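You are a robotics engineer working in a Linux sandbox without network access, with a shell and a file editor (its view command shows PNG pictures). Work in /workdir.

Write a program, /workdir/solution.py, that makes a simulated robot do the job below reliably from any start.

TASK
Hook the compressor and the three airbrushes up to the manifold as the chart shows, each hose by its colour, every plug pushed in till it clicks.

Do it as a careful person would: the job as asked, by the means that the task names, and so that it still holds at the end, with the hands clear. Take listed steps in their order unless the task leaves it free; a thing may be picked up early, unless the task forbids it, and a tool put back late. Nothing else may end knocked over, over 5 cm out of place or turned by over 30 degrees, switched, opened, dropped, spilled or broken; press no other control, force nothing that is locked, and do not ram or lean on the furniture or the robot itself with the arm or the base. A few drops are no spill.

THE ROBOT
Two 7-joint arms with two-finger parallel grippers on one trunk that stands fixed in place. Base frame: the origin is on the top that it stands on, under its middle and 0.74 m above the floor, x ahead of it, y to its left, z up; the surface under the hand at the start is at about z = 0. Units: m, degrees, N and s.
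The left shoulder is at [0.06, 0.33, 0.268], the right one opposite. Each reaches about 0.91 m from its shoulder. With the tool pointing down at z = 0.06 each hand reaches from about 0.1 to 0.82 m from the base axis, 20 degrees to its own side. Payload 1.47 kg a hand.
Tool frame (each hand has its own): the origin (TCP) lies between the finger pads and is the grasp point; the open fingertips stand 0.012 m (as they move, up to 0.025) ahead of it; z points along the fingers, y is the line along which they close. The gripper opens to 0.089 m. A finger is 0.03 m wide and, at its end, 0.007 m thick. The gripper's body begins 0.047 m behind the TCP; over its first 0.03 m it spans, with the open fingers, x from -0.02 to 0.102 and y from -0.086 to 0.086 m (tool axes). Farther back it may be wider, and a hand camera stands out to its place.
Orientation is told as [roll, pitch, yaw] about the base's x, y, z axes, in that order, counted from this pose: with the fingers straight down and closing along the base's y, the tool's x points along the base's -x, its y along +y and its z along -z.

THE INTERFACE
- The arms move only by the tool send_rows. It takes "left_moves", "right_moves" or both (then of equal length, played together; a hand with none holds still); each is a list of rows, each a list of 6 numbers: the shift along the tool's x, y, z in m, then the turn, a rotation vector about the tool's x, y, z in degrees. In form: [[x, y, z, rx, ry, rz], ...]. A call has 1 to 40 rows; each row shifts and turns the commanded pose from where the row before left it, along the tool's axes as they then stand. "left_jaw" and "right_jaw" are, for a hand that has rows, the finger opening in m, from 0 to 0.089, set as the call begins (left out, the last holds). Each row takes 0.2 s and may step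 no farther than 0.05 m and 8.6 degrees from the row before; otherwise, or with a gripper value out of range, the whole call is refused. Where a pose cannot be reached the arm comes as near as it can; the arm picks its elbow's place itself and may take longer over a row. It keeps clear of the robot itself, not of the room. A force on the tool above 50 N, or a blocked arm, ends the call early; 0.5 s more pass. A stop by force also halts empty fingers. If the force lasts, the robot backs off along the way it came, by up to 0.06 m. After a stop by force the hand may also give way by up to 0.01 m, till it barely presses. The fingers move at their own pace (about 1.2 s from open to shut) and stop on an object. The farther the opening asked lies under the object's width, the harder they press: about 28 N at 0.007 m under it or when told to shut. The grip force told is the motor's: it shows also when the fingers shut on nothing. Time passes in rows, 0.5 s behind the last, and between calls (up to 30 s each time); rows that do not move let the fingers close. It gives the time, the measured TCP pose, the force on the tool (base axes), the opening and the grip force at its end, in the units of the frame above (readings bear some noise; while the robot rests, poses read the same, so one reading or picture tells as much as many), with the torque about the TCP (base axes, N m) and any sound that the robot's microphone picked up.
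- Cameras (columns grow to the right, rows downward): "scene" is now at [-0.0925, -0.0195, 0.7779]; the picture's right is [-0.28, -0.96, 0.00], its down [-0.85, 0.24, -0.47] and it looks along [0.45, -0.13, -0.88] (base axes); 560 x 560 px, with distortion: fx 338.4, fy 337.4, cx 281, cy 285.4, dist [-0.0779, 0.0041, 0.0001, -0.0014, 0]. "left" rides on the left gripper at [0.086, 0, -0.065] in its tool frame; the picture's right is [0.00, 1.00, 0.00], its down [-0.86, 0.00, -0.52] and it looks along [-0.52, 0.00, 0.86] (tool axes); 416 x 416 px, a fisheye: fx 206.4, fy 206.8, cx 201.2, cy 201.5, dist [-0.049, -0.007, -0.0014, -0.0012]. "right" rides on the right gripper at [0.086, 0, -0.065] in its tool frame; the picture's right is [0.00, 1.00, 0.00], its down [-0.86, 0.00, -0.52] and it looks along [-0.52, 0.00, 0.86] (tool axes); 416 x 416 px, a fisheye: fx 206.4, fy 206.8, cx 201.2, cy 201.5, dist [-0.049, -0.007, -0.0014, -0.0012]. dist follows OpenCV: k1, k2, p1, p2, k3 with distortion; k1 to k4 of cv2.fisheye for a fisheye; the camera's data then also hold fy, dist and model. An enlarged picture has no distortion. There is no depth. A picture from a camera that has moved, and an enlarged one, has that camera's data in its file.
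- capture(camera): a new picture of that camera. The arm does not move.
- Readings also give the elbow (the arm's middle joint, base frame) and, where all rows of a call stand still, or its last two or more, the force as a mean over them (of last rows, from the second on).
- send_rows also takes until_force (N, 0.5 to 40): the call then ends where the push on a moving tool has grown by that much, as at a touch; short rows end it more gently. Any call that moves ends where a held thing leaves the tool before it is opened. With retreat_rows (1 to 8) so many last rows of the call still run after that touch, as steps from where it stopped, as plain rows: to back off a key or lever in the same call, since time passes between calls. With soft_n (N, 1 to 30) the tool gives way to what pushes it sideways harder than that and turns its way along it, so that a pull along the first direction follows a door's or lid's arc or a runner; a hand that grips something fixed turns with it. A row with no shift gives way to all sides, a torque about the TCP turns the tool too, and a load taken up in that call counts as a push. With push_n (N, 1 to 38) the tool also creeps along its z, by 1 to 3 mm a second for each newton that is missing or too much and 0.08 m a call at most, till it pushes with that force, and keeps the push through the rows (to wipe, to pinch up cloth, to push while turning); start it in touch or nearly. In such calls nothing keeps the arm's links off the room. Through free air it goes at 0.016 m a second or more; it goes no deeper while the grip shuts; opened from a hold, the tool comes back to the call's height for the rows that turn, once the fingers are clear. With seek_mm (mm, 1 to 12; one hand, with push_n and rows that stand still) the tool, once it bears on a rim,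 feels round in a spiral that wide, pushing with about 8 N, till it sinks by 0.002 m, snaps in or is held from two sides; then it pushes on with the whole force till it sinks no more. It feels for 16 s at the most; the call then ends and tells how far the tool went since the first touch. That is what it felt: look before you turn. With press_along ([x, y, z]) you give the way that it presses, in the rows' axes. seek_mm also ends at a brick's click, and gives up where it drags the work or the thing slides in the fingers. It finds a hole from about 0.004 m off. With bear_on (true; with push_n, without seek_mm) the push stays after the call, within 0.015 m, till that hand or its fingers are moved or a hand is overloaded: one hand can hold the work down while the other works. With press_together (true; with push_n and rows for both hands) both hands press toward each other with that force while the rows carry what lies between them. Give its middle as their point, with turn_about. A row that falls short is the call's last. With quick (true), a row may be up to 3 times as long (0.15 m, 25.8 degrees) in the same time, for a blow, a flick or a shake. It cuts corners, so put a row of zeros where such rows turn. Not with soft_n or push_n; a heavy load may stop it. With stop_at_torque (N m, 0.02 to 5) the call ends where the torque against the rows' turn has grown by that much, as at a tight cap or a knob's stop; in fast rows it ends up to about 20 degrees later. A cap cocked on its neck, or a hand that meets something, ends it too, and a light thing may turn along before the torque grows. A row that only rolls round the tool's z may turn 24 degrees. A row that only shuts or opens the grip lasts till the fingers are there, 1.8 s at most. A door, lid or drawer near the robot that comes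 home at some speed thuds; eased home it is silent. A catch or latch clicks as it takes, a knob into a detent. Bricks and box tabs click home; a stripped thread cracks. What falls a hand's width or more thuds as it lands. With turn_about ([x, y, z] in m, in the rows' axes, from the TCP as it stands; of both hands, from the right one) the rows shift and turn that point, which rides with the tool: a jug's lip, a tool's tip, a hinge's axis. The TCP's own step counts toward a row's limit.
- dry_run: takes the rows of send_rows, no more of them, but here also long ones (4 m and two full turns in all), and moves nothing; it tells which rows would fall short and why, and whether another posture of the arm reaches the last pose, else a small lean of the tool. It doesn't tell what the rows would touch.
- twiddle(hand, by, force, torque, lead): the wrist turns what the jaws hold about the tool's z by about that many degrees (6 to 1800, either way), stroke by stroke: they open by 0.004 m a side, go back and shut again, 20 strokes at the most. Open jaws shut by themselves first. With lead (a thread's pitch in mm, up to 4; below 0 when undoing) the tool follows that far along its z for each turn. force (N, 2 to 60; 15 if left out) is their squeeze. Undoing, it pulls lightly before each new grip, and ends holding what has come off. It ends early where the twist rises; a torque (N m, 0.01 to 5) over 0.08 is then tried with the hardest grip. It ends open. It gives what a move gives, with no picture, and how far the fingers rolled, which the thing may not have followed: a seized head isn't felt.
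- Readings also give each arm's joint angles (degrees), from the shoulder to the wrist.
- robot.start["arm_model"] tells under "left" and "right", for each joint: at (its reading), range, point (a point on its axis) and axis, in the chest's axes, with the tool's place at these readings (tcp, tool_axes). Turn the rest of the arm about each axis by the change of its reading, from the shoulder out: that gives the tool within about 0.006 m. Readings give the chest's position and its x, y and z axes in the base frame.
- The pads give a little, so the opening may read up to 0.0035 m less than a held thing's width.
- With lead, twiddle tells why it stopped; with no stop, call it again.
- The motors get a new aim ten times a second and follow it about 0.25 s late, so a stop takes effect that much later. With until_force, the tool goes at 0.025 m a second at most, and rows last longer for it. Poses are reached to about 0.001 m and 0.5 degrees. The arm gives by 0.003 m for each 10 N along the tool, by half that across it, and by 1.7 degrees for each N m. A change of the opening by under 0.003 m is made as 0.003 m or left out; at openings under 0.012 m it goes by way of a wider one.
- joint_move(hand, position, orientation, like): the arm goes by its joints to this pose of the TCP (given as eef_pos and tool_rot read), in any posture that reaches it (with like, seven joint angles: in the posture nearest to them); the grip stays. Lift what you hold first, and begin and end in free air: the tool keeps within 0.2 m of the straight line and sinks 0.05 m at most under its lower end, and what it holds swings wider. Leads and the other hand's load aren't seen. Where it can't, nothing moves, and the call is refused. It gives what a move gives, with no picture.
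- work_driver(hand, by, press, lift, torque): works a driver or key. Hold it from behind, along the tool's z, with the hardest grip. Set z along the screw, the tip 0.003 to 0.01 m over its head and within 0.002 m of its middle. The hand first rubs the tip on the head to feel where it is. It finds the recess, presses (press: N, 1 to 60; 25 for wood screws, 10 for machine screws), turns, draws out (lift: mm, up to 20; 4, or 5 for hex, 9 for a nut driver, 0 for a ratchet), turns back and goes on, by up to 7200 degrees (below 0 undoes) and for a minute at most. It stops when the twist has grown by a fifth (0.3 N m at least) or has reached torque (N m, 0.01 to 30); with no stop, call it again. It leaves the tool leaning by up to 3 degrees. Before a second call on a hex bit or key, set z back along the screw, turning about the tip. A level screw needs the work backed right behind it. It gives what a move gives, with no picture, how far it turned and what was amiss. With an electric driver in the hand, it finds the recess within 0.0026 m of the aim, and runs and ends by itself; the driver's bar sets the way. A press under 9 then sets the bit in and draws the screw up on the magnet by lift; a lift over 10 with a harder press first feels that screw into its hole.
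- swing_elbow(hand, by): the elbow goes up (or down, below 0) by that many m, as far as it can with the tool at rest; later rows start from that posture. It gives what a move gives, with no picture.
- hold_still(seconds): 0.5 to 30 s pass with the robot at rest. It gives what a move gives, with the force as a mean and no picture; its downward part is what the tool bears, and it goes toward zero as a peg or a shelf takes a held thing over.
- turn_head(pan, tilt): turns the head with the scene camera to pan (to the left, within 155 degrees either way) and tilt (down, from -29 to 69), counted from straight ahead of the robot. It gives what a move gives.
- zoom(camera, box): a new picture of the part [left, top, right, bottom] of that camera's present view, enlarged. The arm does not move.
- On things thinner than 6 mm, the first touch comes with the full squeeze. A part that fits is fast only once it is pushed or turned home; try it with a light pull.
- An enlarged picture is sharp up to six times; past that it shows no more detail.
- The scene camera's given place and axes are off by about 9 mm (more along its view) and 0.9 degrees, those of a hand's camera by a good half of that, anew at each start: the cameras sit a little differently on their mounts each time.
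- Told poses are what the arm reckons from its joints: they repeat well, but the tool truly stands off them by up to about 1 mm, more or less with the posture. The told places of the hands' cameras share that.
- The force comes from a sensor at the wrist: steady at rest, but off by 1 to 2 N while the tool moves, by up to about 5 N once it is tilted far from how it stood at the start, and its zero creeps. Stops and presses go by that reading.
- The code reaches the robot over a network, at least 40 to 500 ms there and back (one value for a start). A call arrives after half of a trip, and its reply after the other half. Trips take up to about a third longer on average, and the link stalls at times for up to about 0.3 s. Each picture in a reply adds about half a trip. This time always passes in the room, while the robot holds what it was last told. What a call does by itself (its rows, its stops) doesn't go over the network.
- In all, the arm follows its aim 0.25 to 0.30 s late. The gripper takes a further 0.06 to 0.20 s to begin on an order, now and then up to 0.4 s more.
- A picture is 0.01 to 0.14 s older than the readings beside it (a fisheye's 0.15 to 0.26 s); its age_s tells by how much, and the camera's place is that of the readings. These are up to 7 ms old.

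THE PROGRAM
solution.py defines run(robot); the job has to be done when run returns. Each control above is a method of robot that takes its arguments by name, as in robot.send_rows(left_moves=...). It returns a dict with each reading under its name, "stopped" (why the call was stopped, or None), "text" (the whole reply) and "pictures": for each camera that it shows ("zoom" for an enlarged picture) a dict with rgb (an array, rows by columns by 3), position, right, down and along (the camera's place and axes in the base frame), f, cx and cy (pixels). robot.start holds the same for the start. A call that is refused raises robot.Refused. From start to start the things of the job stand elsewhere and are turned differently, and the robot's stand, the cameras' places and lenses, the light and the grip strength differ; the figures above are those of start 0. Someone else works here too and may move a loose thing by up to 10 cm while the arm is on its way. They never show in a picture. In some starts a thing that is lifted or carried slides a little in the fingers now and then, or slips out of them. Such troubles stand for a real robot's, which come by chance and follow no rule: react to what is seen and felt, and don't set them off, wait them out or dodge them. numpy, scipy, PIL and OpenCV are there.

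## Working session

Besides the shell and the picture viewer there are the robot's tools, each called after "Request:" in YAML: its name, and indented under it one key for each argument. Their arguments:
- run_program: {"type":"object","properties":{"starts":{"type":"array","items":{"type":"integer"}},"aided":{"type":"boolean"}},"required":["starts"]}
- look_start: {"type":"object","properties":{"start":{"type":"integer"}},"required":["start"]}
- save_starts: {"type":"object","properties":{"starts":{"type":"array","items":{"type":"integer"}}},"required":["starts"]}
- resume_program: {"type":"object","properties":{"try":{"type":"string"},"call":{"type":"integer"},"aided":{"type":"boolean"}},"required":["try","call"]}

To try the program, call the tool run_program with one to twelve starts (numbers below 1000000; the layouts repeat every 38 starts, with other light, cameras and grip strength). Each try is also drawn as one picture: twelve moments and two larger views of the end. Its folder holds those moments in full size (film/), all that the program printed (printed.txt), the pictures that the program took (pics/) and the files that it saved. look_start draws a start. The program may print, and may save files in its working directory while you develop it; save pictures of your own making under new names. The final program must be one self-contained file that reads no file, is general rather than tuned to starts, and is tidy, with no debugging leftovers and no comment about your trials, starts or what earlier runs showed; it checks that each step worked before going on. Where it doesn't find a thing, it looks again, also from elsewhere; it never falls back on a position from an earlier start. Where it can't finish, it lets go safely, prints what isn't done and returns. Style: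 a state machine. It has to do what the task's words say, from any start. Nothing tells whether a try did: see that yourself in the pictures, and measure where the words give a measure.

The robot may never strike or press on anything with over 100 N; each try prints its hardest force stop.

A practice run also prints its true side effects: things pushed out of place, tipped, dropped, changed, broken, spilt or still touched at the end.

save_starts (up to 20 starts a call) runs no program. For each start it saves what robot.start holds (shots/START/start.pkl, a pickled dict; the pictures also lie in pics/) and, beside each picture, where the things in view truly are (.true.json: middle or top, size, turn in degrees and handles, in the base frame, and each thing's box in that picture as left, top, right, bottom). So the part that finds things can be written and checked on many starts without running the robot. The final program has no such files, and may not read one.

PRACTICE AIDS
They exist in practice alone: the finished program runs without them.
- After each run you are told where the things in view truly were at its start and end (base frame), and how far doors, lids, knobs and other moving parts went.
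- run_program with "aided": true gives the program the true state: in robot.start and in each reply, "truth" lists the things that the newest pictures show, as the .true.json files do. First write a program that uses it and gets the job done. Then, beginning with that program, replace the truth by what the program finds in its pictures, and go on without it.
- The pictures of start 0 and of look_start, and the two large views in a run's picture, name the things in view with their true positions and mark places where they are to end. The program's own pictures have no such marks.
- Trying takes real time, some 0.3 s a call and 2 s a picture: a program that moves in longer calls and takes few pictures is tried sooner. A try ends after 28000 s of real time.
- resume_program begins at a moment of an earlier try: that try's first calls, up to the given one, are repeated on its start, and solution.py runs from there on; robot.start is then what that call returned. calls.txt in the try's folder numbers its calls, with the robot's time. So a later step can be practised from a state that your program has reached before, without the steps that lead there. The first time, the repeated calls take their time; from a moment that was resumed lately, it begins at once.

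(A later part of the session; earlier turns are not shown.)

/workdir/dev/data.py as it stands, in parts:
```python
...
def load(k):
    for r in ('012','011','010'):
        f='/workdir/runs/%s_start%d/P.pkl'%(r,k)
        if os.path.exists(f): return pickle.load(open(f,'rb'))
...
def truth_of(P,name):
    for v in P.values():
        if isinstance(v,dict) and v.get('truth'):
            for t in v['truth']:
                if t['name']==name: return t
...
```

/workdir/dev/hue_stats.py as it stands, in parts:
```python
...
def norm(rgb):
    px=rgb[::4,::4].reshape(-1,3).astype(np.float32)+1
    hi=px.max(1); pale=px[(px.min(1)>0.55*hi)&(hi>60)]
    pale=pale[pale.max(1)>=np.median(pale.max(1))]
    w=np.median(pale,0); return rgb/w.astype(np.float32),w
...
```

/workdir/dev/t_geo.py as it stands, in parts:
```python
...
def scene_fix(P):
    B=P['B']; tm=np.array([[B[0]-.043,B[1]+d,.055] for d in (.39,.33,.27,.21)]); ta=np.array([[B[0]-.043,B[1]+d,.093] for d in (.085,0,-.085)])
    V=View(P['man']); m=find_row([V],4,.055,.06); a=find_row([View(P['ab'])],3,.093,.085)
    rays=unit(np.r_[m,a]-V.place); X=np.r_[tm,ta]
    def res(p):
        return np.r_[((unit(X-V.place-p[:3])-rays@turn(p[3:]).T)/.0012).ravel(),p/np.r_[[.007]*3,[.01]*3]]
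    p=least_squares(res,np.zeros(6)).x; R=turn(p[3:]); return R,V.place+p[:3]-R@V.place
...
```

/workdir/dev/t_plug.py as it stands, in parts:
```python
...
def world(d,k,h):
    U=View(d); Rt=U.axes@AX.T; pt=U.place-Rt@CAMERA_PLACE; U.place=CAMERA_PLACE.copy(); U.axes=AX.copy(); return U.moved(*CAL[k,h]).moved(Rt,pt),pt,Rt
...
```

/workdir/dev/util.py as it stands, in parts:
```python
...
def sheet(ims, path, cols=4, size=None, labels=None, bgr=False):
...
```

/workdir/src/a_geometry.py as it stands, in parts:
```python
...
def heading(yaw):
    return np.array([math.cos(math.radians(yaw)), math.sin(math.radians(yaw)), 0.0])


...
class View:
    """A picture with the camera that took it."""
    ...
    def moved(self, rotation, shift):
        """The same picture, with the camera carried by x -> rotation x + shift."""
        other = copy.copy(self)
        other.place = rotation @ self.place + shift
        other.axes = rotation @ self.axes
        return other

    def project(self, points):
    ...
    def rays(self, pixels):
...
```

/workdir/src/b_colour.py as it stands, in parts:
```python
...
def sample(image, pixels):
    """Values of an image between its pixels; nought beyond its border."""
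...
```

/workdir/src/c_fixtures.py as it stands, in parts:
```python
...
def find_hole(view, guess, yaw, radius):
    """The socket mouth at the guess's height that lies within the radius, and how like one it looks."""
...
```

```bash
cd /workdir && cat dev/data.py dev/util.py dev/t_geo.py dev/t_plug.py; cat dev/collect2.py
```

```text
import pickle, glob, sys, os
sys.path.insert(0,'/workdir/src'); sys.path.insert(0,'/workdir/dev')
def load(k):
    for r in ('012','011','010'):
        f='/workdir/runs/%s_start%d/P.pkl'%(r,k)
        if os.path.exists(f): return pickle.load(open(f,'rb'))
def start(k): return pickle.load(open('/workdir/shots/%d/start.pkl'%k,'rb'))
def truth_of(P,name):
    for v in P.values():
        if isinstance(v,dict) and v.get('truth'):
            for t in v['truth']:
                if t['name']==name: return t
def program(g):
    for f in sorted(glob.glob('/workdir/src/[a-z]_*.py')): exec(compile(open(f).read(),f,'exec'),g)
import cv2, numpy as np
def sheet(ims, path, cols=4, size=None, labels=None, bgr=False):
    out=[]
    for i,im in enumerate(ims):
        im=np.ascontiguousarray(im if bgr else im[:,:,::-1])
        if size: im=cv2.resize(im,size if isinstance(size,tuple) else (size,size),interpolation=cv2.INTER_AREA if im.shape[1]>(size[0] if isinstance(size,tuple) else size) else cv2.INTER_CUBIC)
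        if labels: cv2.putText(im,str(labels[i]),(4,16),0,0.5,(0,0,0),3); cv2.putText(im,str(labels[i]),(4,16),0,0.5,(0,255,255),1)
        out.append(im)
    while len(out)%cols: out.append(np.zeros_like(out[0]))
    cv2.imwrite(path,np.vstack([np.hstack(out[i:i+cols]) for i in range(0,len(out),cols)]))
exec(open('dev/t_plug.py').read().split("if __name__")[0])
np.set_printoptions(precision=1,suppress=True,linewidth=220)
# scene camera corrected by true sockets, then look at label / chart corners
def scene_fix(P):
    B=P['B']; tm=np.array([[B[0]-.043,B[1]+d,.055] for d in (.39,.33,.27,.21)]); ta=np.array([[B[0]-.043,B[1]+d,.093] for d in (.085,0,-.085)])
    V=View(P['man']); m=find_row([V],4,.055,.06); a=find_row([View(P['ab'])],3,.093,.085)
    rays=unit(np.r_[m,a]-V.place); X=np.r_[tm,ta]
    def res(p):
        return np.r_[((unit(X-V.place-p[:3])-rays@turn(p[3:]).T)/.0012).ravel(),p/np.r_[[.007]*3,[.01]*3]]
    p=least_squares(res,np.zeros(6)).x; R=turn(p[3:]); return R,V.place+p[:3]-R@V.place
if __name__=='__main__':
  ims=[]
  for k in (0,1,6,16):
    P=load(k); C=P['C']; yaw=C['yaw']+90; S=np.array(C['centre'])-.095*heading(yaw); S[2]=.055
    V,p,R=world(P['scomp'],k,'right') if 'scomp' in P else (None,0,0)
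    W=View(P['comp']).moved(*scene_fix(P))
    print(k,(find_hole(W,S,yaw,.008)[0]-S)*1000)
    for U in (V,W):
        if U is None: continue
        g=grid(span(.07,.00025)[::-1]+.055,-span(.07,.00025)); X=S*[1,1,0]+.03*heading(yaw)+g[:,:1]*UP+g[:,1:]*heading(yaw+90)
        im=np.uint8(sample(U.rgb,U.project(X)).reshape(561,561,3)); im[::40,::4]=255; im[::4,::40]=255; ims.append(im)
  for k in (0,1,6,16):
    P=load(k); c=truth_of(P,'hook-up chart'); W=View(P['scene']).moved(*scene_fix(P)); yaw=c['yaw']+90
    g=grid(span(.28,.001)[::-1]+.2,-span(.28,.001)); X=np.array(c['centre'])*[1,1,0]+g[:,:1]*UP+g[:,1:]*heading(yaw+90)
    im=np.uint8(sample(W.rgb,W.project(X)).reshape(561,561,3)); im[::40,::4]=255; im[::4,::40]=255; ims.append(im)
  sheet(ims,'v/g.png',cols=4,size=480)
import sys,time; sys.path.insert(0,'dev')
from data import *; from util import *; program(globals())
np.set_printoptions(precision=1,suppress=True,linewidth=200)
CAL=pickle.load(open('dev/cal.pkl','rb'))
AX=CAMERA_AXES/np.linalg.norm(CAMERA_AXES,axis=0)
def world(d,k,h):
    U=View(d); Rt=U.axes@AX.T; pt=U.place-Rt@CAMERA_PLACE; U.place=CAMERA_PLACE.copy(); U.axes=AX.copy(); return U.moved(*CAL[k,h]).moved(Rt,pt),pt,Rt
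def draw(V,pts,z=2):
    im=cv2.resize(np.uint8(255*(V.rgb/255.)**.7),None,fx=z,fy=z,interpolation=cv2.INTER_CUBIC)
    for u in V.project(pts): cv2.circle(im,(int((u[0]+.5)*z*4),int((u[1]+.5)*z*4)),6,(0,255,0),-1,cv2.LINE_AA,2)
    return im
if __name__=='__main__':
  ims=[]
  P=pickle.load(open('runs/006_start0/P.pkl','rb'))
  for key in ('aabove','ashut','alift','afront','babove','blift','bfront','cabove','cshut','clift','cfront','anear'):
    d=P[key]; h='right' if abs(d['rot'][2]+90)<40 or key[0]=='b' else 'left'
    V,p,R=world(d,0,h); T=[t for t in d['truth'] if 'plug' in t['name']]; t=min(T,key=lambda t:np.linalg.norm(t['centre']-p)); col=NAMES.index(t['name'].split()[0])
    held='above' not in key
    g=np.r_[t['centre'],np.radians(yaw_of(-R[:,0])),0]
    t0=time.time()
    f,share=fit_outline(V,lambda q:plug_outline(V,col,q,held),g,[.01,.01,.01,.1,.1],grid(span(.004,.001),span(.004,.001),[0.]),.0012)
    print(key,h,'%.2f'%share,(f[:3]-g[:3])*1000,np.degrees(f[3:]),t['yaw']+90,t['tilt'],'in tool',R.T@(f[:3]-p)*1000,'%.2f'%(time.time()-t0))
    ims.append(draw(V,plug_outline(V,col,f,held)[0]))
  sheet(ims,'v/pl.png',cols=4,size=480)

import pickle
class Bot:
    def __init__(s, robot):
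        s.robot = robot; s.last = robot.start
        s.chain = {h: Chain(robot.start['arm_model'][h], np.array(robot.start['chest position'])) for h in HANDS}
        s.mount = {}
        for h in HANDS:
            p, R = s.pose(h); s.mount[h] = View(robot.start['pictures'][h]).moved(R.T, -R.T @ p)
    def pose(s, h): return np.array(s.last[h + '_eef_pos']), tool_axes(*s.last[h + '_tool_rot'])
    def rows(s, h, way, step=0.045, spin=8.0):
        p, R = s.pose(h); out = []
        for q, S in way:
            q = np.array(q, float); rv = Rotation.from_matrix(R.T @ S).as_rotvec(degrees=True)
            n = max(1, math.ceil(np.linalg.norm(q - p) / step), math.ceil(np.linalg.norm(rv) / spin))
            d = (q - p) / n; dR = turn(np.radians(rv / n))
            for i in range(n):
                out.append([float(x) for x in list(R.T @ d) + list(rv / n)]); R = R @ dR
            p = q
        return out
    def go(s, ways, jaw=None, step=0.045, hold=0, **kw):
        rows = {h: s.rows(h, w, step) for h, w in ways.items()}
        n = max(len(r) for r in rows.values()) + hold
        a = {h + '_moves': r + [[0.0] * 6] * (n - len(r)) for h, r in rows.items()}
        if jaw is not None: a.update({h + '_jaw': jaw for h in ways})
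        s.last = s.robot.send_rows(**a, **kw)
        for h in ways:
            q = s.last[h + '_joint angles']; b = s.chain[h].balls(q)
            print(h, np.round(ways[h][-1][0], 3), 'err %.4f' % np.linalg.norm(s.pose(h)[0] - ways[h][-1][0]), s.last[h + '_tool_rot'], q, 'ymax %.3f' % (b[:, 1] + b[:, 3]).max(), s.last['stopped'] or '')
    def zoom(s, cam, view, pts, pad=0):
        uv = view.project(np.array(pts)); lo, hi = uv.min(0) - pad, uv.max(0) + pad
        c = (lo + hi) / 2; r = (hi - lo).max() / 2; n = view.rgb.shape[0]
        c = np.clip(c, r, n - r)
        z = s.robot.zoom(camera=cam, box=[int(c[0] - r), int(c[1] - r), int(c[0] + r), int(c[1] + r)])
        o = dict(z['pictures']['zoom'], truth=z.get('truth'), cam=cam)
        if cam != 'scene': o.update(pos=s.last[cam + '_eef_pos'], rot=s.last[cam + '_tool_rot'], width=s.last[cam + '_width'])
        return o
    def hz(s, h, X, pad):
        p, R = s.pose(h); return s.zoom(h, s.mount[h].moved(R, p), [X], pad)


def jm(A, h, p, ang, wall=0.54):
    p = np.array(p, float); R = tool_axes(*ang); ch = A.chain[h]
    best = None
    for sw, q in ch.postures(p, ang[2], R):
        b = ch.balls(q); cl = wall - (b[:, 1] + b[:, 3]).max()
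        cost = sw + 4 * max(0, 20 - ch.slack(q)) + 2000 * max(0, 0.06 - cl)
        if ch.slack(q) > 3 and (best is None or cost < best[0]): best = (cost, q)
    if best is None: print('no posture', h, p, ang); return False
    t = A.last['clock']
    try:
        A.last = A.robot.joint_move(hand=h, position=[float(x) for x in p], orientation=[float(x) for x in tool_angles(R)], like=[float(x) for x in best[1]])
    except A.robot.Refused as e:
        print('refused', h, p, ang, e); return False
    q = np.array(A.last[h + '_joint angles'])
    if A.last['stopped']: print('jm', h, p.round(3), ang, 'dt %.1f' % (A.last['clock'] - t), 'err %.4f' % np.linalg.norm(A.pose(h)[0] - p), 'dq %.1f' % np.abs(q - best[1]).max(), q, A.last['stopped'] or '')
    return True

def run(robot):
    A = Bot(robot); P = {}
    jm(A, 'left', (0.40, 0.31, 0.27), (0, 0, 80)); jm(A, 'right', (0.34, -0.52, 0.28), (0, 0, -90))
    A.last = robot.send_rows(left_moves=[[0] * 6] * 2, right_moves=[[0] * 6] * 2, left_jaw=0.03, right_jaw=0.03)
    A.last = robot.turn_head(pan=-8, tilt=58)
    r = robot.capture(camera='scene'); P['scene'] = dict(r['pictures']['scene'], truth=r['truth']); V = View(P['scene'])
    T = r['truth'] + robot.start['truth']
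    B = np.array([t['centre'] for t in T if t['name'] == 'blue airbrush'][0])
    C = [t for t in T if 'compr' in t['name']][0]
    P['B'] = B; P['C'] = C
    P['L'] = A.zoom('scene', V, [(0.12, 0.48, 0), (0.12, -0.1, 0), (0.7, 0.45, 0), (0.7, -0.1, 0.1)])
    P['R'] = A.zoom('scene', V, [(0.12, -0.66, 0), (0.12, -0.05, 0), (0.62, -0.66, 0), (0.6, -0.05, 0.2)])
    P['chart'] = A.zoom('scene', V, [B + (0.1, -0.15, 0.05), B + (0.1, 0.42, 0.05)])
    P['man'] = A.zoom('scene', V, [B + (-0.05, 0.16, -0.05), B + (-0.05, 0.44, -0.05)])
    P['ab'] = A.zoom('scene', V, [B + (-0.02, -0.14, 0), B + (-0.02, 0.14, 0)])
    P['comp'] = A.zoom('scene', V, [np.array(C['centre']) + (0, -0.15, 0), np.array(C['centre']) + (0, 0.15, 0)])
    P['parkright'] = A.hz('right', (0.24, -0.52, 0), 95)
    P['parkleft'] = A.hz('left', (0.27, 0.3, 0), 95)
    jm(A, 'left', (0.35, 0.15, 0.2), (0, 0, 80)); jm(A, 'right', (0.33, -0.37, 0.22), (0, 0, -90))
    for h in HANDS:
        p, R = A.pose(h); P['fing' + h] = A.hz(h, p + R @ [0, 0, 0.008], 62)
    def look(h, name, S, ang, dist=0.2, pad=35):
        R = tool_axes(*ang); p = S - R @ (np.array([0.086, 0, -0.065]) + dist * unit([-0.45, 0, 0.89]))
        if jm(A, h, p, ang): P[name] = dict(A.hz(h, S, pad), S=S)
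    S = np.array([B[0] - 0.043, B[1] + 0.33, 0.055])
    for i, ang in enumerate([(0, -10, 45), (0, -35, 10), (0, -10, -15)]): look('left', 'sleft%d' % i, S, ang)
    jm(A, 'left', (0.35, 0.15, 0.2), (0, 0, 50)); jm(A, 'left', (0.40, 0.31, 0.27), (0, 0, 80))
    S = B + (-0.043, 0, -0.01)
    jm(A, 'right', (0.32, -0.33, 0.22), (0, 0, -45))
    look('right', 'sright3', S, (0, -20, -15))
    S = np.array([B[0] - 0.043, B[1] + 0.27, 0.055])
    for i, ang in enumerate([(0, -10, -45), (0, -35, -10), (0, -10, 15)]): look('right', 'sright%d' % i, S, ang)
    jm(A, 'left', (0.25, 0.36, 0.3), (0, 0, 80))
    yaw = C['yaw'] + 90; S = np.array(C['centre']) - 0.095 * heading(yaw); S[2] = 0.055
    if S[1] < 0.2 and jm(A, 'right', S - 0.11 * heading(yaw) + (0, 0, 0.14), (15, -15, yaw)):
        P['scomp'] = dict(A.hz('right', S + 0.02 * heading(yaw), 55), S=S)
    pickle.dump(P, open('P.pkl', 'wb'))
```

```bash
cd /workdir && python3 -c "
import sys; sys.path.insert(0,'dev')
from data import *; from util import *
ims=[load(k)['scene']['rgb'] for k in (0,1,2,3,6,16)]
sheet(ims,'v/a.png',cols=3,size=560,labels=[0,1,2,3,6,16])
P=load(0); print({k:(v['rgb'].shape if isinstance(v,dict) and 'rgb' in v else None) for k,v in P.items()})
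for t in P['scene']['truth']: print(t)
"
```

```text
{'scene': (560, 560, 3), 'B': None, 'C': None, 'L': (560, 560, 3), 'R': (560, 560, 3), 'chart': (560, 560, 3), 'man': (560, 560, 3), 'ab': (560, 560, 3), 'comp': (560, 560, 3), 'parkright': (416, 416, 3), 'parkleft': (416, 416, 3), 'fingleft': (416, 416, 3), 'fingright': (416, 416, 3), 'sleft0': (416, 416, 3), 'sleft1': (416, 416, 3), 'sleft2': (416, 416, 3), 'sright3': (416, 416, 3), 'sright0': (416, 416, 3), 'sright1': (416, 416, 3), 'sright2': (416, 416, 3), 'scomp': (416, 416, 3)}
{'name': 'black airbrush hose', 'centre': [0.306, -0.003, 0.006], 'corners': [[0.171, -0.145, 0.009], [0.171, -0.145, 0.009], [0.398, 0.17, 0.007], [0.398, 0.17, 0.007]], 'top_z': 0.009}
{'name': 'black hose plug', 'centre': [0.404, 0.192, 0.007], 'size': [0.016, 0.016, 0.05], 'yaw': -17.0, 'tilt': 90, 'foot_top_z': [-0.003, 0.018]}
{'name': 'black hose plug', 'centre': [0.151, -0.157, 0.008], 'size': [0.016, 0.016, 0.05], 'yaw': -64.0, 'tilt': 87, 'foot_top_z': [-0.004, 0.02]}
{'name': 'pink airbrush hose', 'centre': [0.333, -0.123, 0.004], 'corners': [[0.302, 0.149, 0.007], [0.369, -0.394, 0.007], [0.369, -0.394, 0.007], [0.302, 0.149, 0.007]], 'top_z': 0.007}
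{'name': 'pink hose plug', 'centre': [0.299, 0.171, 0.007], 'size': [0.016, 0.016, 0.05], 'yaw': 7.0, 'tilt': 90, 'foot_top_z': [-0.003, 0.018]}
{'name': 'pink hose plug', 'centre': [0.369, -0.417, 0.007], 'size': [0.016, 0.016, 0.05], 'yaw': 2.0, 'tilt': 90, 'foot_top_z': [-0.003, 0.018]}
{'name': 'blue airbrush hose', 'centre': [0.327, -0.283, 0.005], 'corners': [[0.289, -0.552, 0.007], [0.289, -0.552, 0.007], [0.391, -0.018, 0.007], [0.391, -0.018, 0.007]], 'top_z': 0.008}
{'name': 'blue hose plug', 'centre': [0.395, 0.005, 0.007], 'size': [0.016, 0.016, 0.05], 'yaw': -9.0, 'tilt': 90, 'foot_top_z': [-0.003, 0.018]}
{'name': 'blue hose plug', 'centre': [0.291, -0.575, 0.007], 'size': [0.016, 0.016, 0.05], 'yaw': 6.0, 'tilt': 90, 'foot_top_z': [-0.003, 0.018]}
{'name': 'teal airbrush hose', 'centre': [0.202, -0.104, 0.003], 'corners': [[0.186, 0.216, 0.007], [0.218, -0.424, 0.007], [0.218, -0.424, 0.007], [0.186, 0.216, 0.007]], 'top_z': 0.007}
{'name': 'teal hose plug', 'centre': [0.185, 0.239, 0.007], 'size': [0.016, 0.016, 0.05], 'yaw': 3.0, 'tilt': 90, 'foot_top_z': [-0.003, 0.018]}
{'name': 'teal hose plug', 'centre': [0.219, -0.447, 0.007], 'size': [0.016, 0.016, 0.05], 'yaw': 3.0, 'tilt': 90, 'foot_top_z': [-0.003, 0.018]}
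{'name': 'teal airbrush', 'centre': [0.468, -0.44, 0.103], 'size': [0.028, 0.086, 0.182], 'yaw': -90.0, 'tilt': 0, 'foot_top_z': [0.012, 0.194]}
{'name': 'blue airbrush', 'centre': [0.468, -0.355, 0.103], 'size': [0.028, 0.086, 0.182], 'yaw': -90.0, 'tilt': 0, 'foot_top_z': [0.012, 0.194]}
{'name': 'pink airbrush', 'centre': [0.468, -0.27, 0.103], 'size': [0.028, 0.086, 0.182], 'yaw': -90.0, 'tilt': 0, 'foot_top_z': [0.012, 0.194]}
{'name': 'bench compressor', 'centre': [0.621, 0.13, 0.061], 'size': [0.12, 0.19, 0.122], 'yaw': -90.0, 'tilt': 0, 'foot_top_z': [0.0, 0.122]}
```

View /workdir/v/a.png

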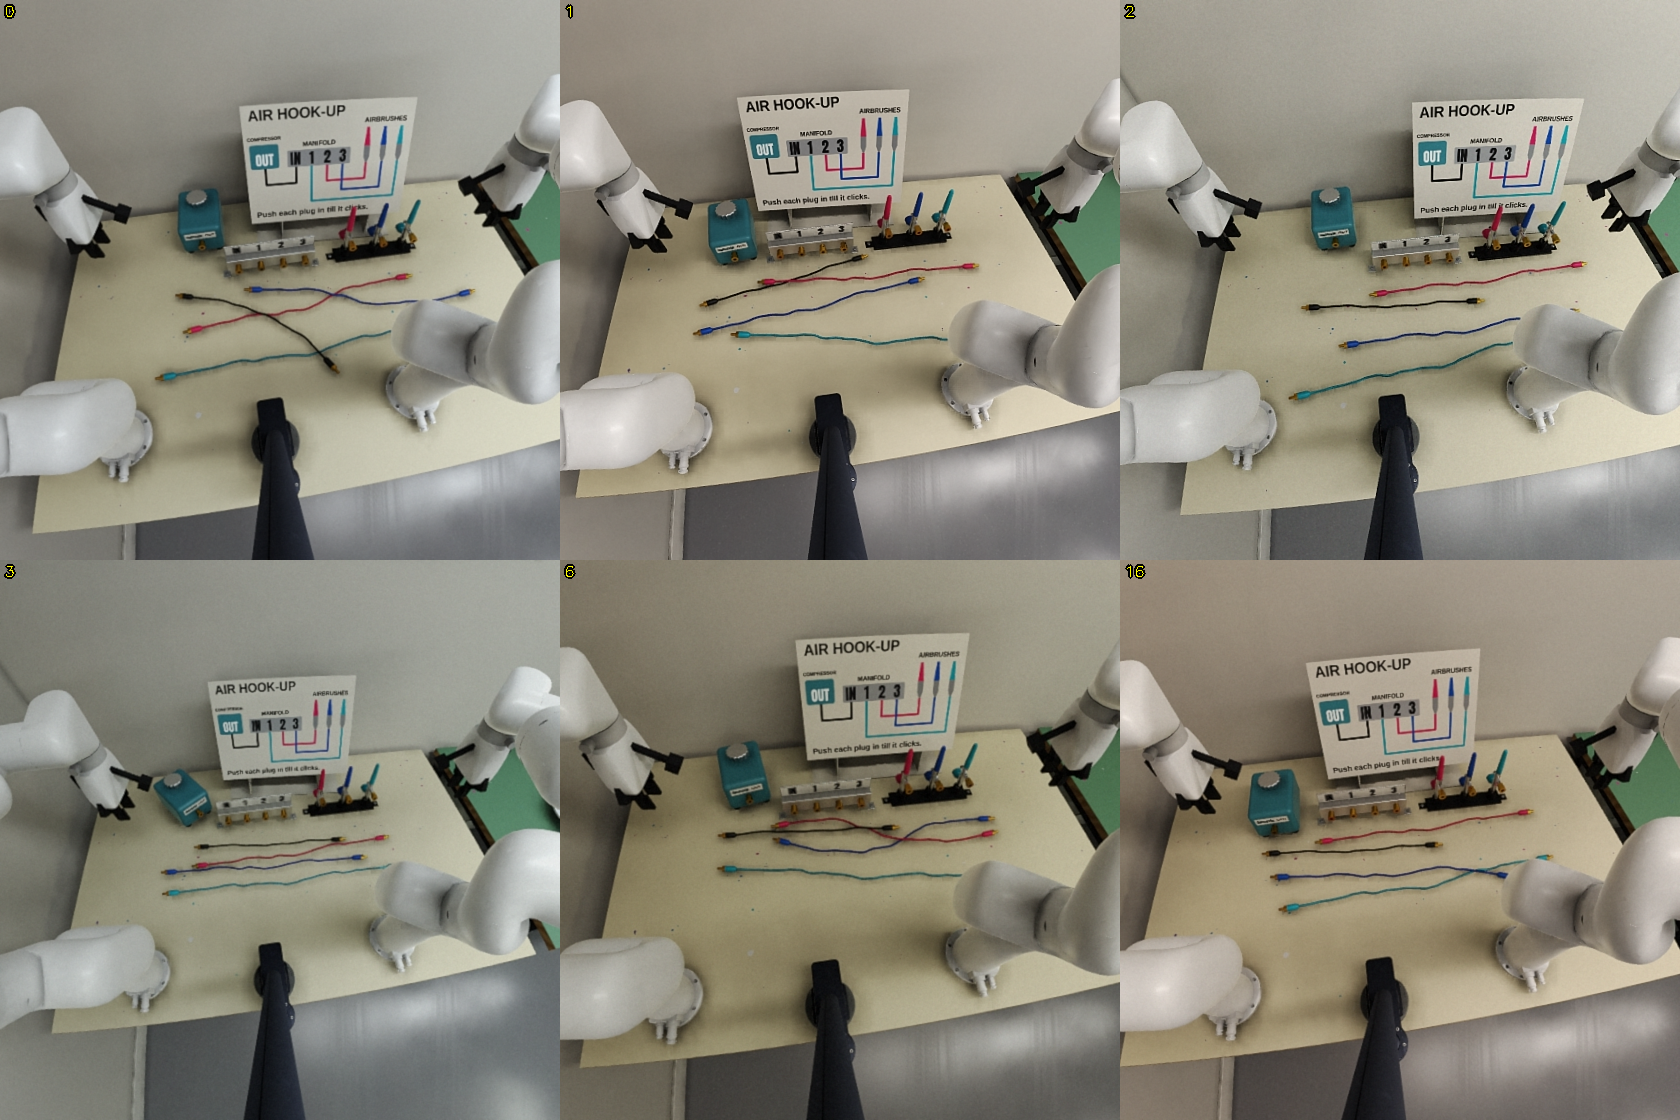

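```bash
cd /workdir && cat dev/hold_search2.py && cat > dev/t_label.py <<'EOF'
exec(open('dev/t_geo.py').read().split("if __name__=='__main__':\n  ims=[]\n  for k in (0,1,6,16)")[0])
from scipy.optimize import minimize
D=[]
for k in range(20):
    P=load(k); C=P['C']; yaw=C['yaw']+90; S=np.array(C['centre'])-.095*heading(yaw); S[2]=.055
    W=View(P['comp']).moved(*scene_fix(P)); m,l=find_hole(W,S,yaw,.008)
    c=truth_of(P,'hook-up chart')
    print(k,'B',P['B'][:2]*1000,'mouth-B',(S-P['B'])[:2]*1000,'yaw',yaw,'err',(m-S)[:2]*1000,'like %.0f'%(l*100),'chart-B',(np.array(c['centre'])-P['B'])[:2]*1000,c['yaw']+90)
    D.append((W,m,yaw))
    if 'scomp' in P:
        V,p,R=world(P['scomp'],k,'right'); m,l=find_hole(V,S,yaw,.008); D.append((V,m,yaw))
def score(V,m,yaw,d,z0,z1,w):
    ax,sd=heading(yaw),heading(yaw+90); e=.0012
    t=np.linspace(-.9,.9,20); 
    pts=[(u*w,z0,0,-1) for u in t]+[(u*w,z1,0,1) for u in t]+[(s*w,z,s,0) for s in (-1,1) for z in np.linspace(z0+.003,z1-.003,8)]
    a=np.array(pts); X=m*[1,1,0]+d*ax+a[:,:1]*sd+a[:,1:2]*UP; o=a[:,2:3]*sd+a[:,3:]*UP
    red=V.rgb[...,0].astype(np.float32)/255
    return (sample(red,V.project(X-e*o))-sample(red,V.project(X+e*o))).mean()
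best=None
for d,z0,z1 in ((.025,.068,.09),(.03,.062,.084),(.02,.073,.095)):
    r=minimize(lambda p:-np.mean([score(*x,*p/1000) for x in D]),np.array([d,z0,z1,.043])*1000,method='Nelder-Mead',options=dict(xatol=.05,fatol=1e-5))
    print(r.x,r.fun*100)
    if best is None or r.fun<best.fun: best=r
print([ (lambda ys:(round(ys[np.argmax([score(V,m,y,*best.x/1000) for y in ys])]-yaw,1)))(np.arange(-50,50,.5)) for V,m,yaw in D])
EOF
python3 dev/t_label.py
```

```text
import sys; sys.path.insert(0,'dev')
from data import *; from a_geometry import *
import itertools
np.set_printoptions(precision=3,suppress=True,linewidth=200)
s=start(0)
ch={h:Chain(s['arm_model'][h],np.array(s['chest position'])) for h in HANDS}
for k in range(20):
    P=load(k); B=P['B']; C=P['C']; yaw=C['yaw']+90; S=np.array(C['centre'])-.095*heading(yaw); S[2]=.055
    chart=truth_of(P,'hook-up chart') or dict(centre=B+(.16,.2,0),yaw=-90)
    wall=B[1]+.945
    boxes=[Box(chart['centre'],chart['yaw']+90,(-.07,.07),(-.21,.21),(0,.376)),Box((0,wall),0,(-1,2),(0,1),(0,2)),Box((B[0]+.3,0),0,(0,1),(-2,2),(0,2)),
           Box((B[0]-.043,B[1]+.3),0,(0,.07),(-.125,.125),(0,.11)),Box(S,yaw,(.125,.18),(-.03,.03),(0,.125))]
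    res=[]
    for roll in (0,10,20):
        R=turn(heading(yaw)*np.radians(roll))@tool_axes(0,0,yaw)
        p=S-.017*heading(yaw)-.019*R[:,2]
        c=[(sw,q) for sw,q in ch['right'].postures(p,yaw,R) if ch['right'].slack(q)>8 and least_gap(boxes,ch['right'].balls(q))>.015]
        if not c: continue
        sw,q=min(c,key=lambda t:t[0]); Lb=np.r_[ch['right'].balls(q),gripper_balls(p,R,.03)]
        best=None
        for al,ac in ((.06,.035),(.085,.035)):
          X=S+al*heading(yaw)+ac*heading(yaw+90); X[2]=.105
          for lean in (0,15,30):
            for az in (-60,-90,-120):
              for spin in (90,135,180,225):
                Rr=turn(heading(az-90)*np.radians(lean))@tool_axes(0,0,az+spin)
                pr=X-.025*Rr[:,2]
                gb=gripper_balls(pr,Rr,0); g=min(gap_between(gb,Lb),least_gap(boxes,gb))
                if best and g<best[0]: continue
                for sw2,q2 in ch['left'].postures(pr,az+spin,Rr):
                    if ch['left'].slack(q2)<8: continue
                    b=ch['left'].balls(q2); g2=min(g,gap_between(b,Lb),least_gap(boxes,b))
                    if not best or g2>best[0]: best=(round(g2,3),roll,sw,al,lean,az,spin,sw2)
        res.append(best)
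    print(k,'yaw %3d'%yaw,res,flush=True)
0 B [ 468. -355.] mouth-B [ 58. 485.] yaw 0.0 err [-0.9 -0.4] like 64 chart-B [140. 125.] -3.0
1 B [ 518. -305.] mouth-B [-31.6 517.7] yaw 5.0 err [-0.4 -0.8] like 64 chart-B [156. 228.] -3.0
2 B [ 468. -405.] mouth-B [ 51.1 521.7] yaw 2.0 err [ 0.5 -1.8] like 67 chart-B [142.  79.] -2.0
3 B [ 518. -305.] mouth-B [  6.1 478.2] yaw 36.0 err [ 0.1 -1. ] like 64 chart-B [162. 180.] -4.0
4 B [ 518. -255.] mouth-B [-10.6 533.7] yaw 32.0 err [ 0.1 -0.5] like 67 chart-B [140.  82.] 1.0
5 B [ 518. -255.] mouth-B [-53.4 545.6] yaw -26.0 err [0.1 1.8] like 45 chart-B [146. 170.] -2.0
6 B [ 518. -355.] mouth-B [ 12.4 507.5] yaw 10.0 err [0.4 1.2] like 62 chart-B [167. 128.] -1.0
7 B [ 518. -305.] mouth-B [ 52.2 510.5] yaw 35.0 err [ 0.6 -0.9] like 67 chart-B [152. 191.] -3.0
8 B [ 518. -305.] mouth-B [  5.9 541.1] yaw -29.0 err [0.  1.1] like 48 chart-B [137. 162.] -2.0
9 B [ 518. -305.] mouth-B [  0.8 471. ] yaw 14.0 err [ 0.4 -0.1] like 65 chart-B [130. 171.] 0.0
10 B [ 518. -305.] mouth-B [-15.6 537.5] yaw 10.0 err [0.1 0.3] like 62 chart-B [157. 184.] 4.0
11 B [ 518. -355.] mouth-B [ 12.7 498.5] yaw 20.0 err [ 0.3 -0.3] like 63 chart-B [159. 207.] 0.0
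12 B [ 418. -255.] mouth-B [ 24.2 473.5] yaw 35.0 err [1.1 0.4] like 64 chart-B [146.  97.] -3.0
13 B [ 518. -305.] mouth-B [ 19.6 453.6] yaw 18.0 err [0.  0.7] like 66 chart-B [158. 138.] -4.0
14 B [ 518. -305.] mouth-B [-26.6 526.4] yaw -13.0 err [0.4 0.8] like 60 chart-B [175. 131.] -3.0
15 B [ 518. -305.] mouth-B [ 27.9 509.9] yaw 29.0 err [ 0.7 -1.4] like 63 chart-B [162. 183.] -7.0
16 B [ 518. -305.] mouth-B [-66.  543.3] yaw 1.0 err [-0.1 -0.2] like 67 chart-B [136. 179.] 1.0
17 B [ 468. -255.] mouth-B [ 41.2 512.6] yaw -4.0 err [0.5 0. ] like 66 chart-B [155. 125.] 4.0
18 B [ 518. -405.] mouth-B [ -5.4 529.6] yaw -26.0 err [0.8 0.9] like 55 chart-B [164. 128.] 6.0
19 B [ 518. -305.] mouth-B [ -9.8 471.9] yaw 34.0 err [1.4 0.3] like 64 chart-B [152. 169.] 0.0
[22.4 68.5 90.7 42.8] -43.32227110862732
[22.4 68.5 90.7 42.8] -43.319711089134216
[22.4 68.6 90.8 42.8] -43.32194924354553
[np.float64(0.0), np.float64(0.5), np.float64(0.5), np.float64(0.5), np.float64(0.5), np.float64(0.5), np.float64(0.0), np.float64(0.0), np.float64(0.5), np.float64(0.5), np.float64(-0.5), np.float64(0.0), np.float64(0.5), np.float64(-0.5), np.float64(0.0), np.float64(0.0), np.float64(0.0), np.float64(0.0), np.float64(0.0), np.float64(0.0), np.float64(0.5), np.float64(0.0), np.float64(-0.5), np.float64(0.0), np.float64(0.0), np.float64(0.5), np.float64(0.0), np.float64(0.0), np.float64(0.0), np.float64(0.5), np.float64(0.5), np.float64(-0.5)]
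```

```bash
cd /workdir && cat > dev/t_chart0.py <<'EOF'
exec(open('dev/t_geo.py').read().split("if __name__=='__main__':\n  ims=[]\n  for k in (0,1,6,16)")[0])
P=load(6); W=View(P['scene']).moved(*scene_fix(P)); c=truth_of(P,'hook-up chart'); print(c)
im=cv2.resize(W.rgb[40:260,220:440],None,fx=4,fy=4,interpolation=cv2.INTER_CUBIC)
sheet([im,P['chart']['rgb']],'v/a.png',cols=2,size=880)
EOF
python3 dev/t_chart0.py
```

```text
{'name': 'hook-up chart', 'centre': [0.685, -0.227, 0.188], 'size': [0.42, 0.14, 0.376], 'yaw': -91.0, 'tilt': 0, 'foot_top_z': [0.0, 0.376]}
```

View /workdir/v/a.png

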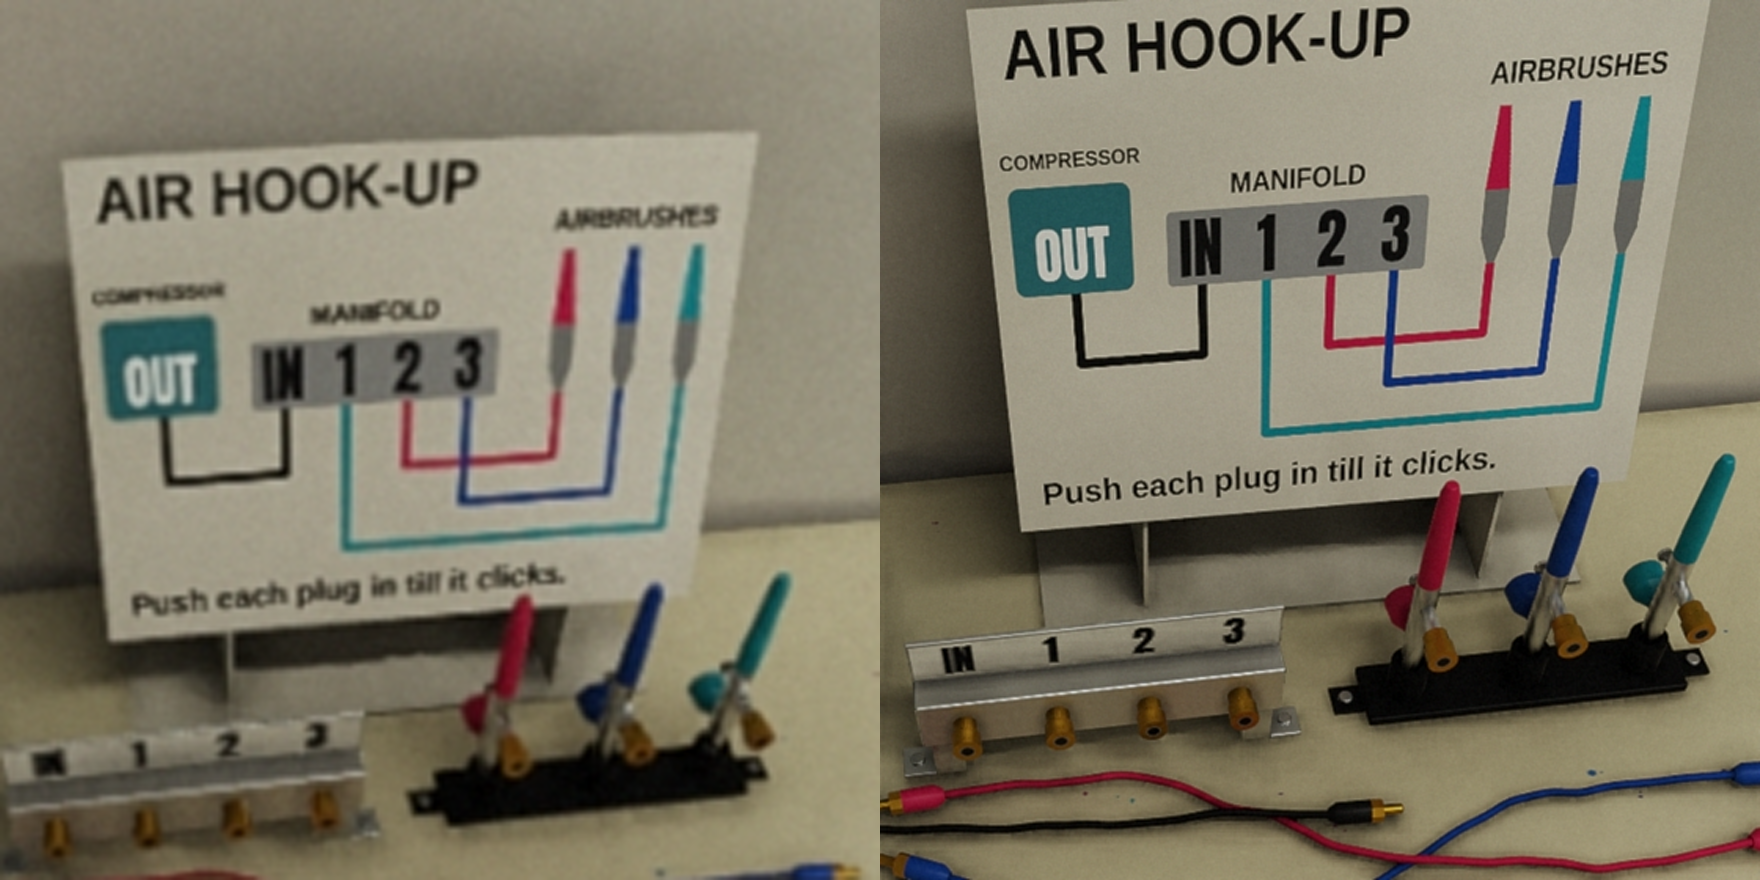

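```bash
cd /workdir && cat >> dev/t_chart0.py <<'EOF'
px=np.array([(63,160),(757,132),(110,640),(690,597)])/4+(220,40)-.375
r=W.rays(px)
for a,b in ((0,1),(2,3)):
    d=r[[a,b]]/-r[[a,b],2:3]; h=.42/np.linalg.norm(d[0]-d[1]); print((W.place+d*h)*1000)
EOF
python3 dev/t_chart0.py
```

```text
{'name': 'hook-up chart', 'centre': [0.685, -0.227, 0.188], 'size': [0.42, 0.14, 0.376], 'yaw': -91.0, 'tilt': 0, 'foot_top_z': [0.0, 0.376]}
[[ 734.6  -18.4  375.4]
 [ 723.9 -438.2  375.4]]
[[ 625.9  -14.1   96.3]
 [ 615.3 -434.    96.3]]
```

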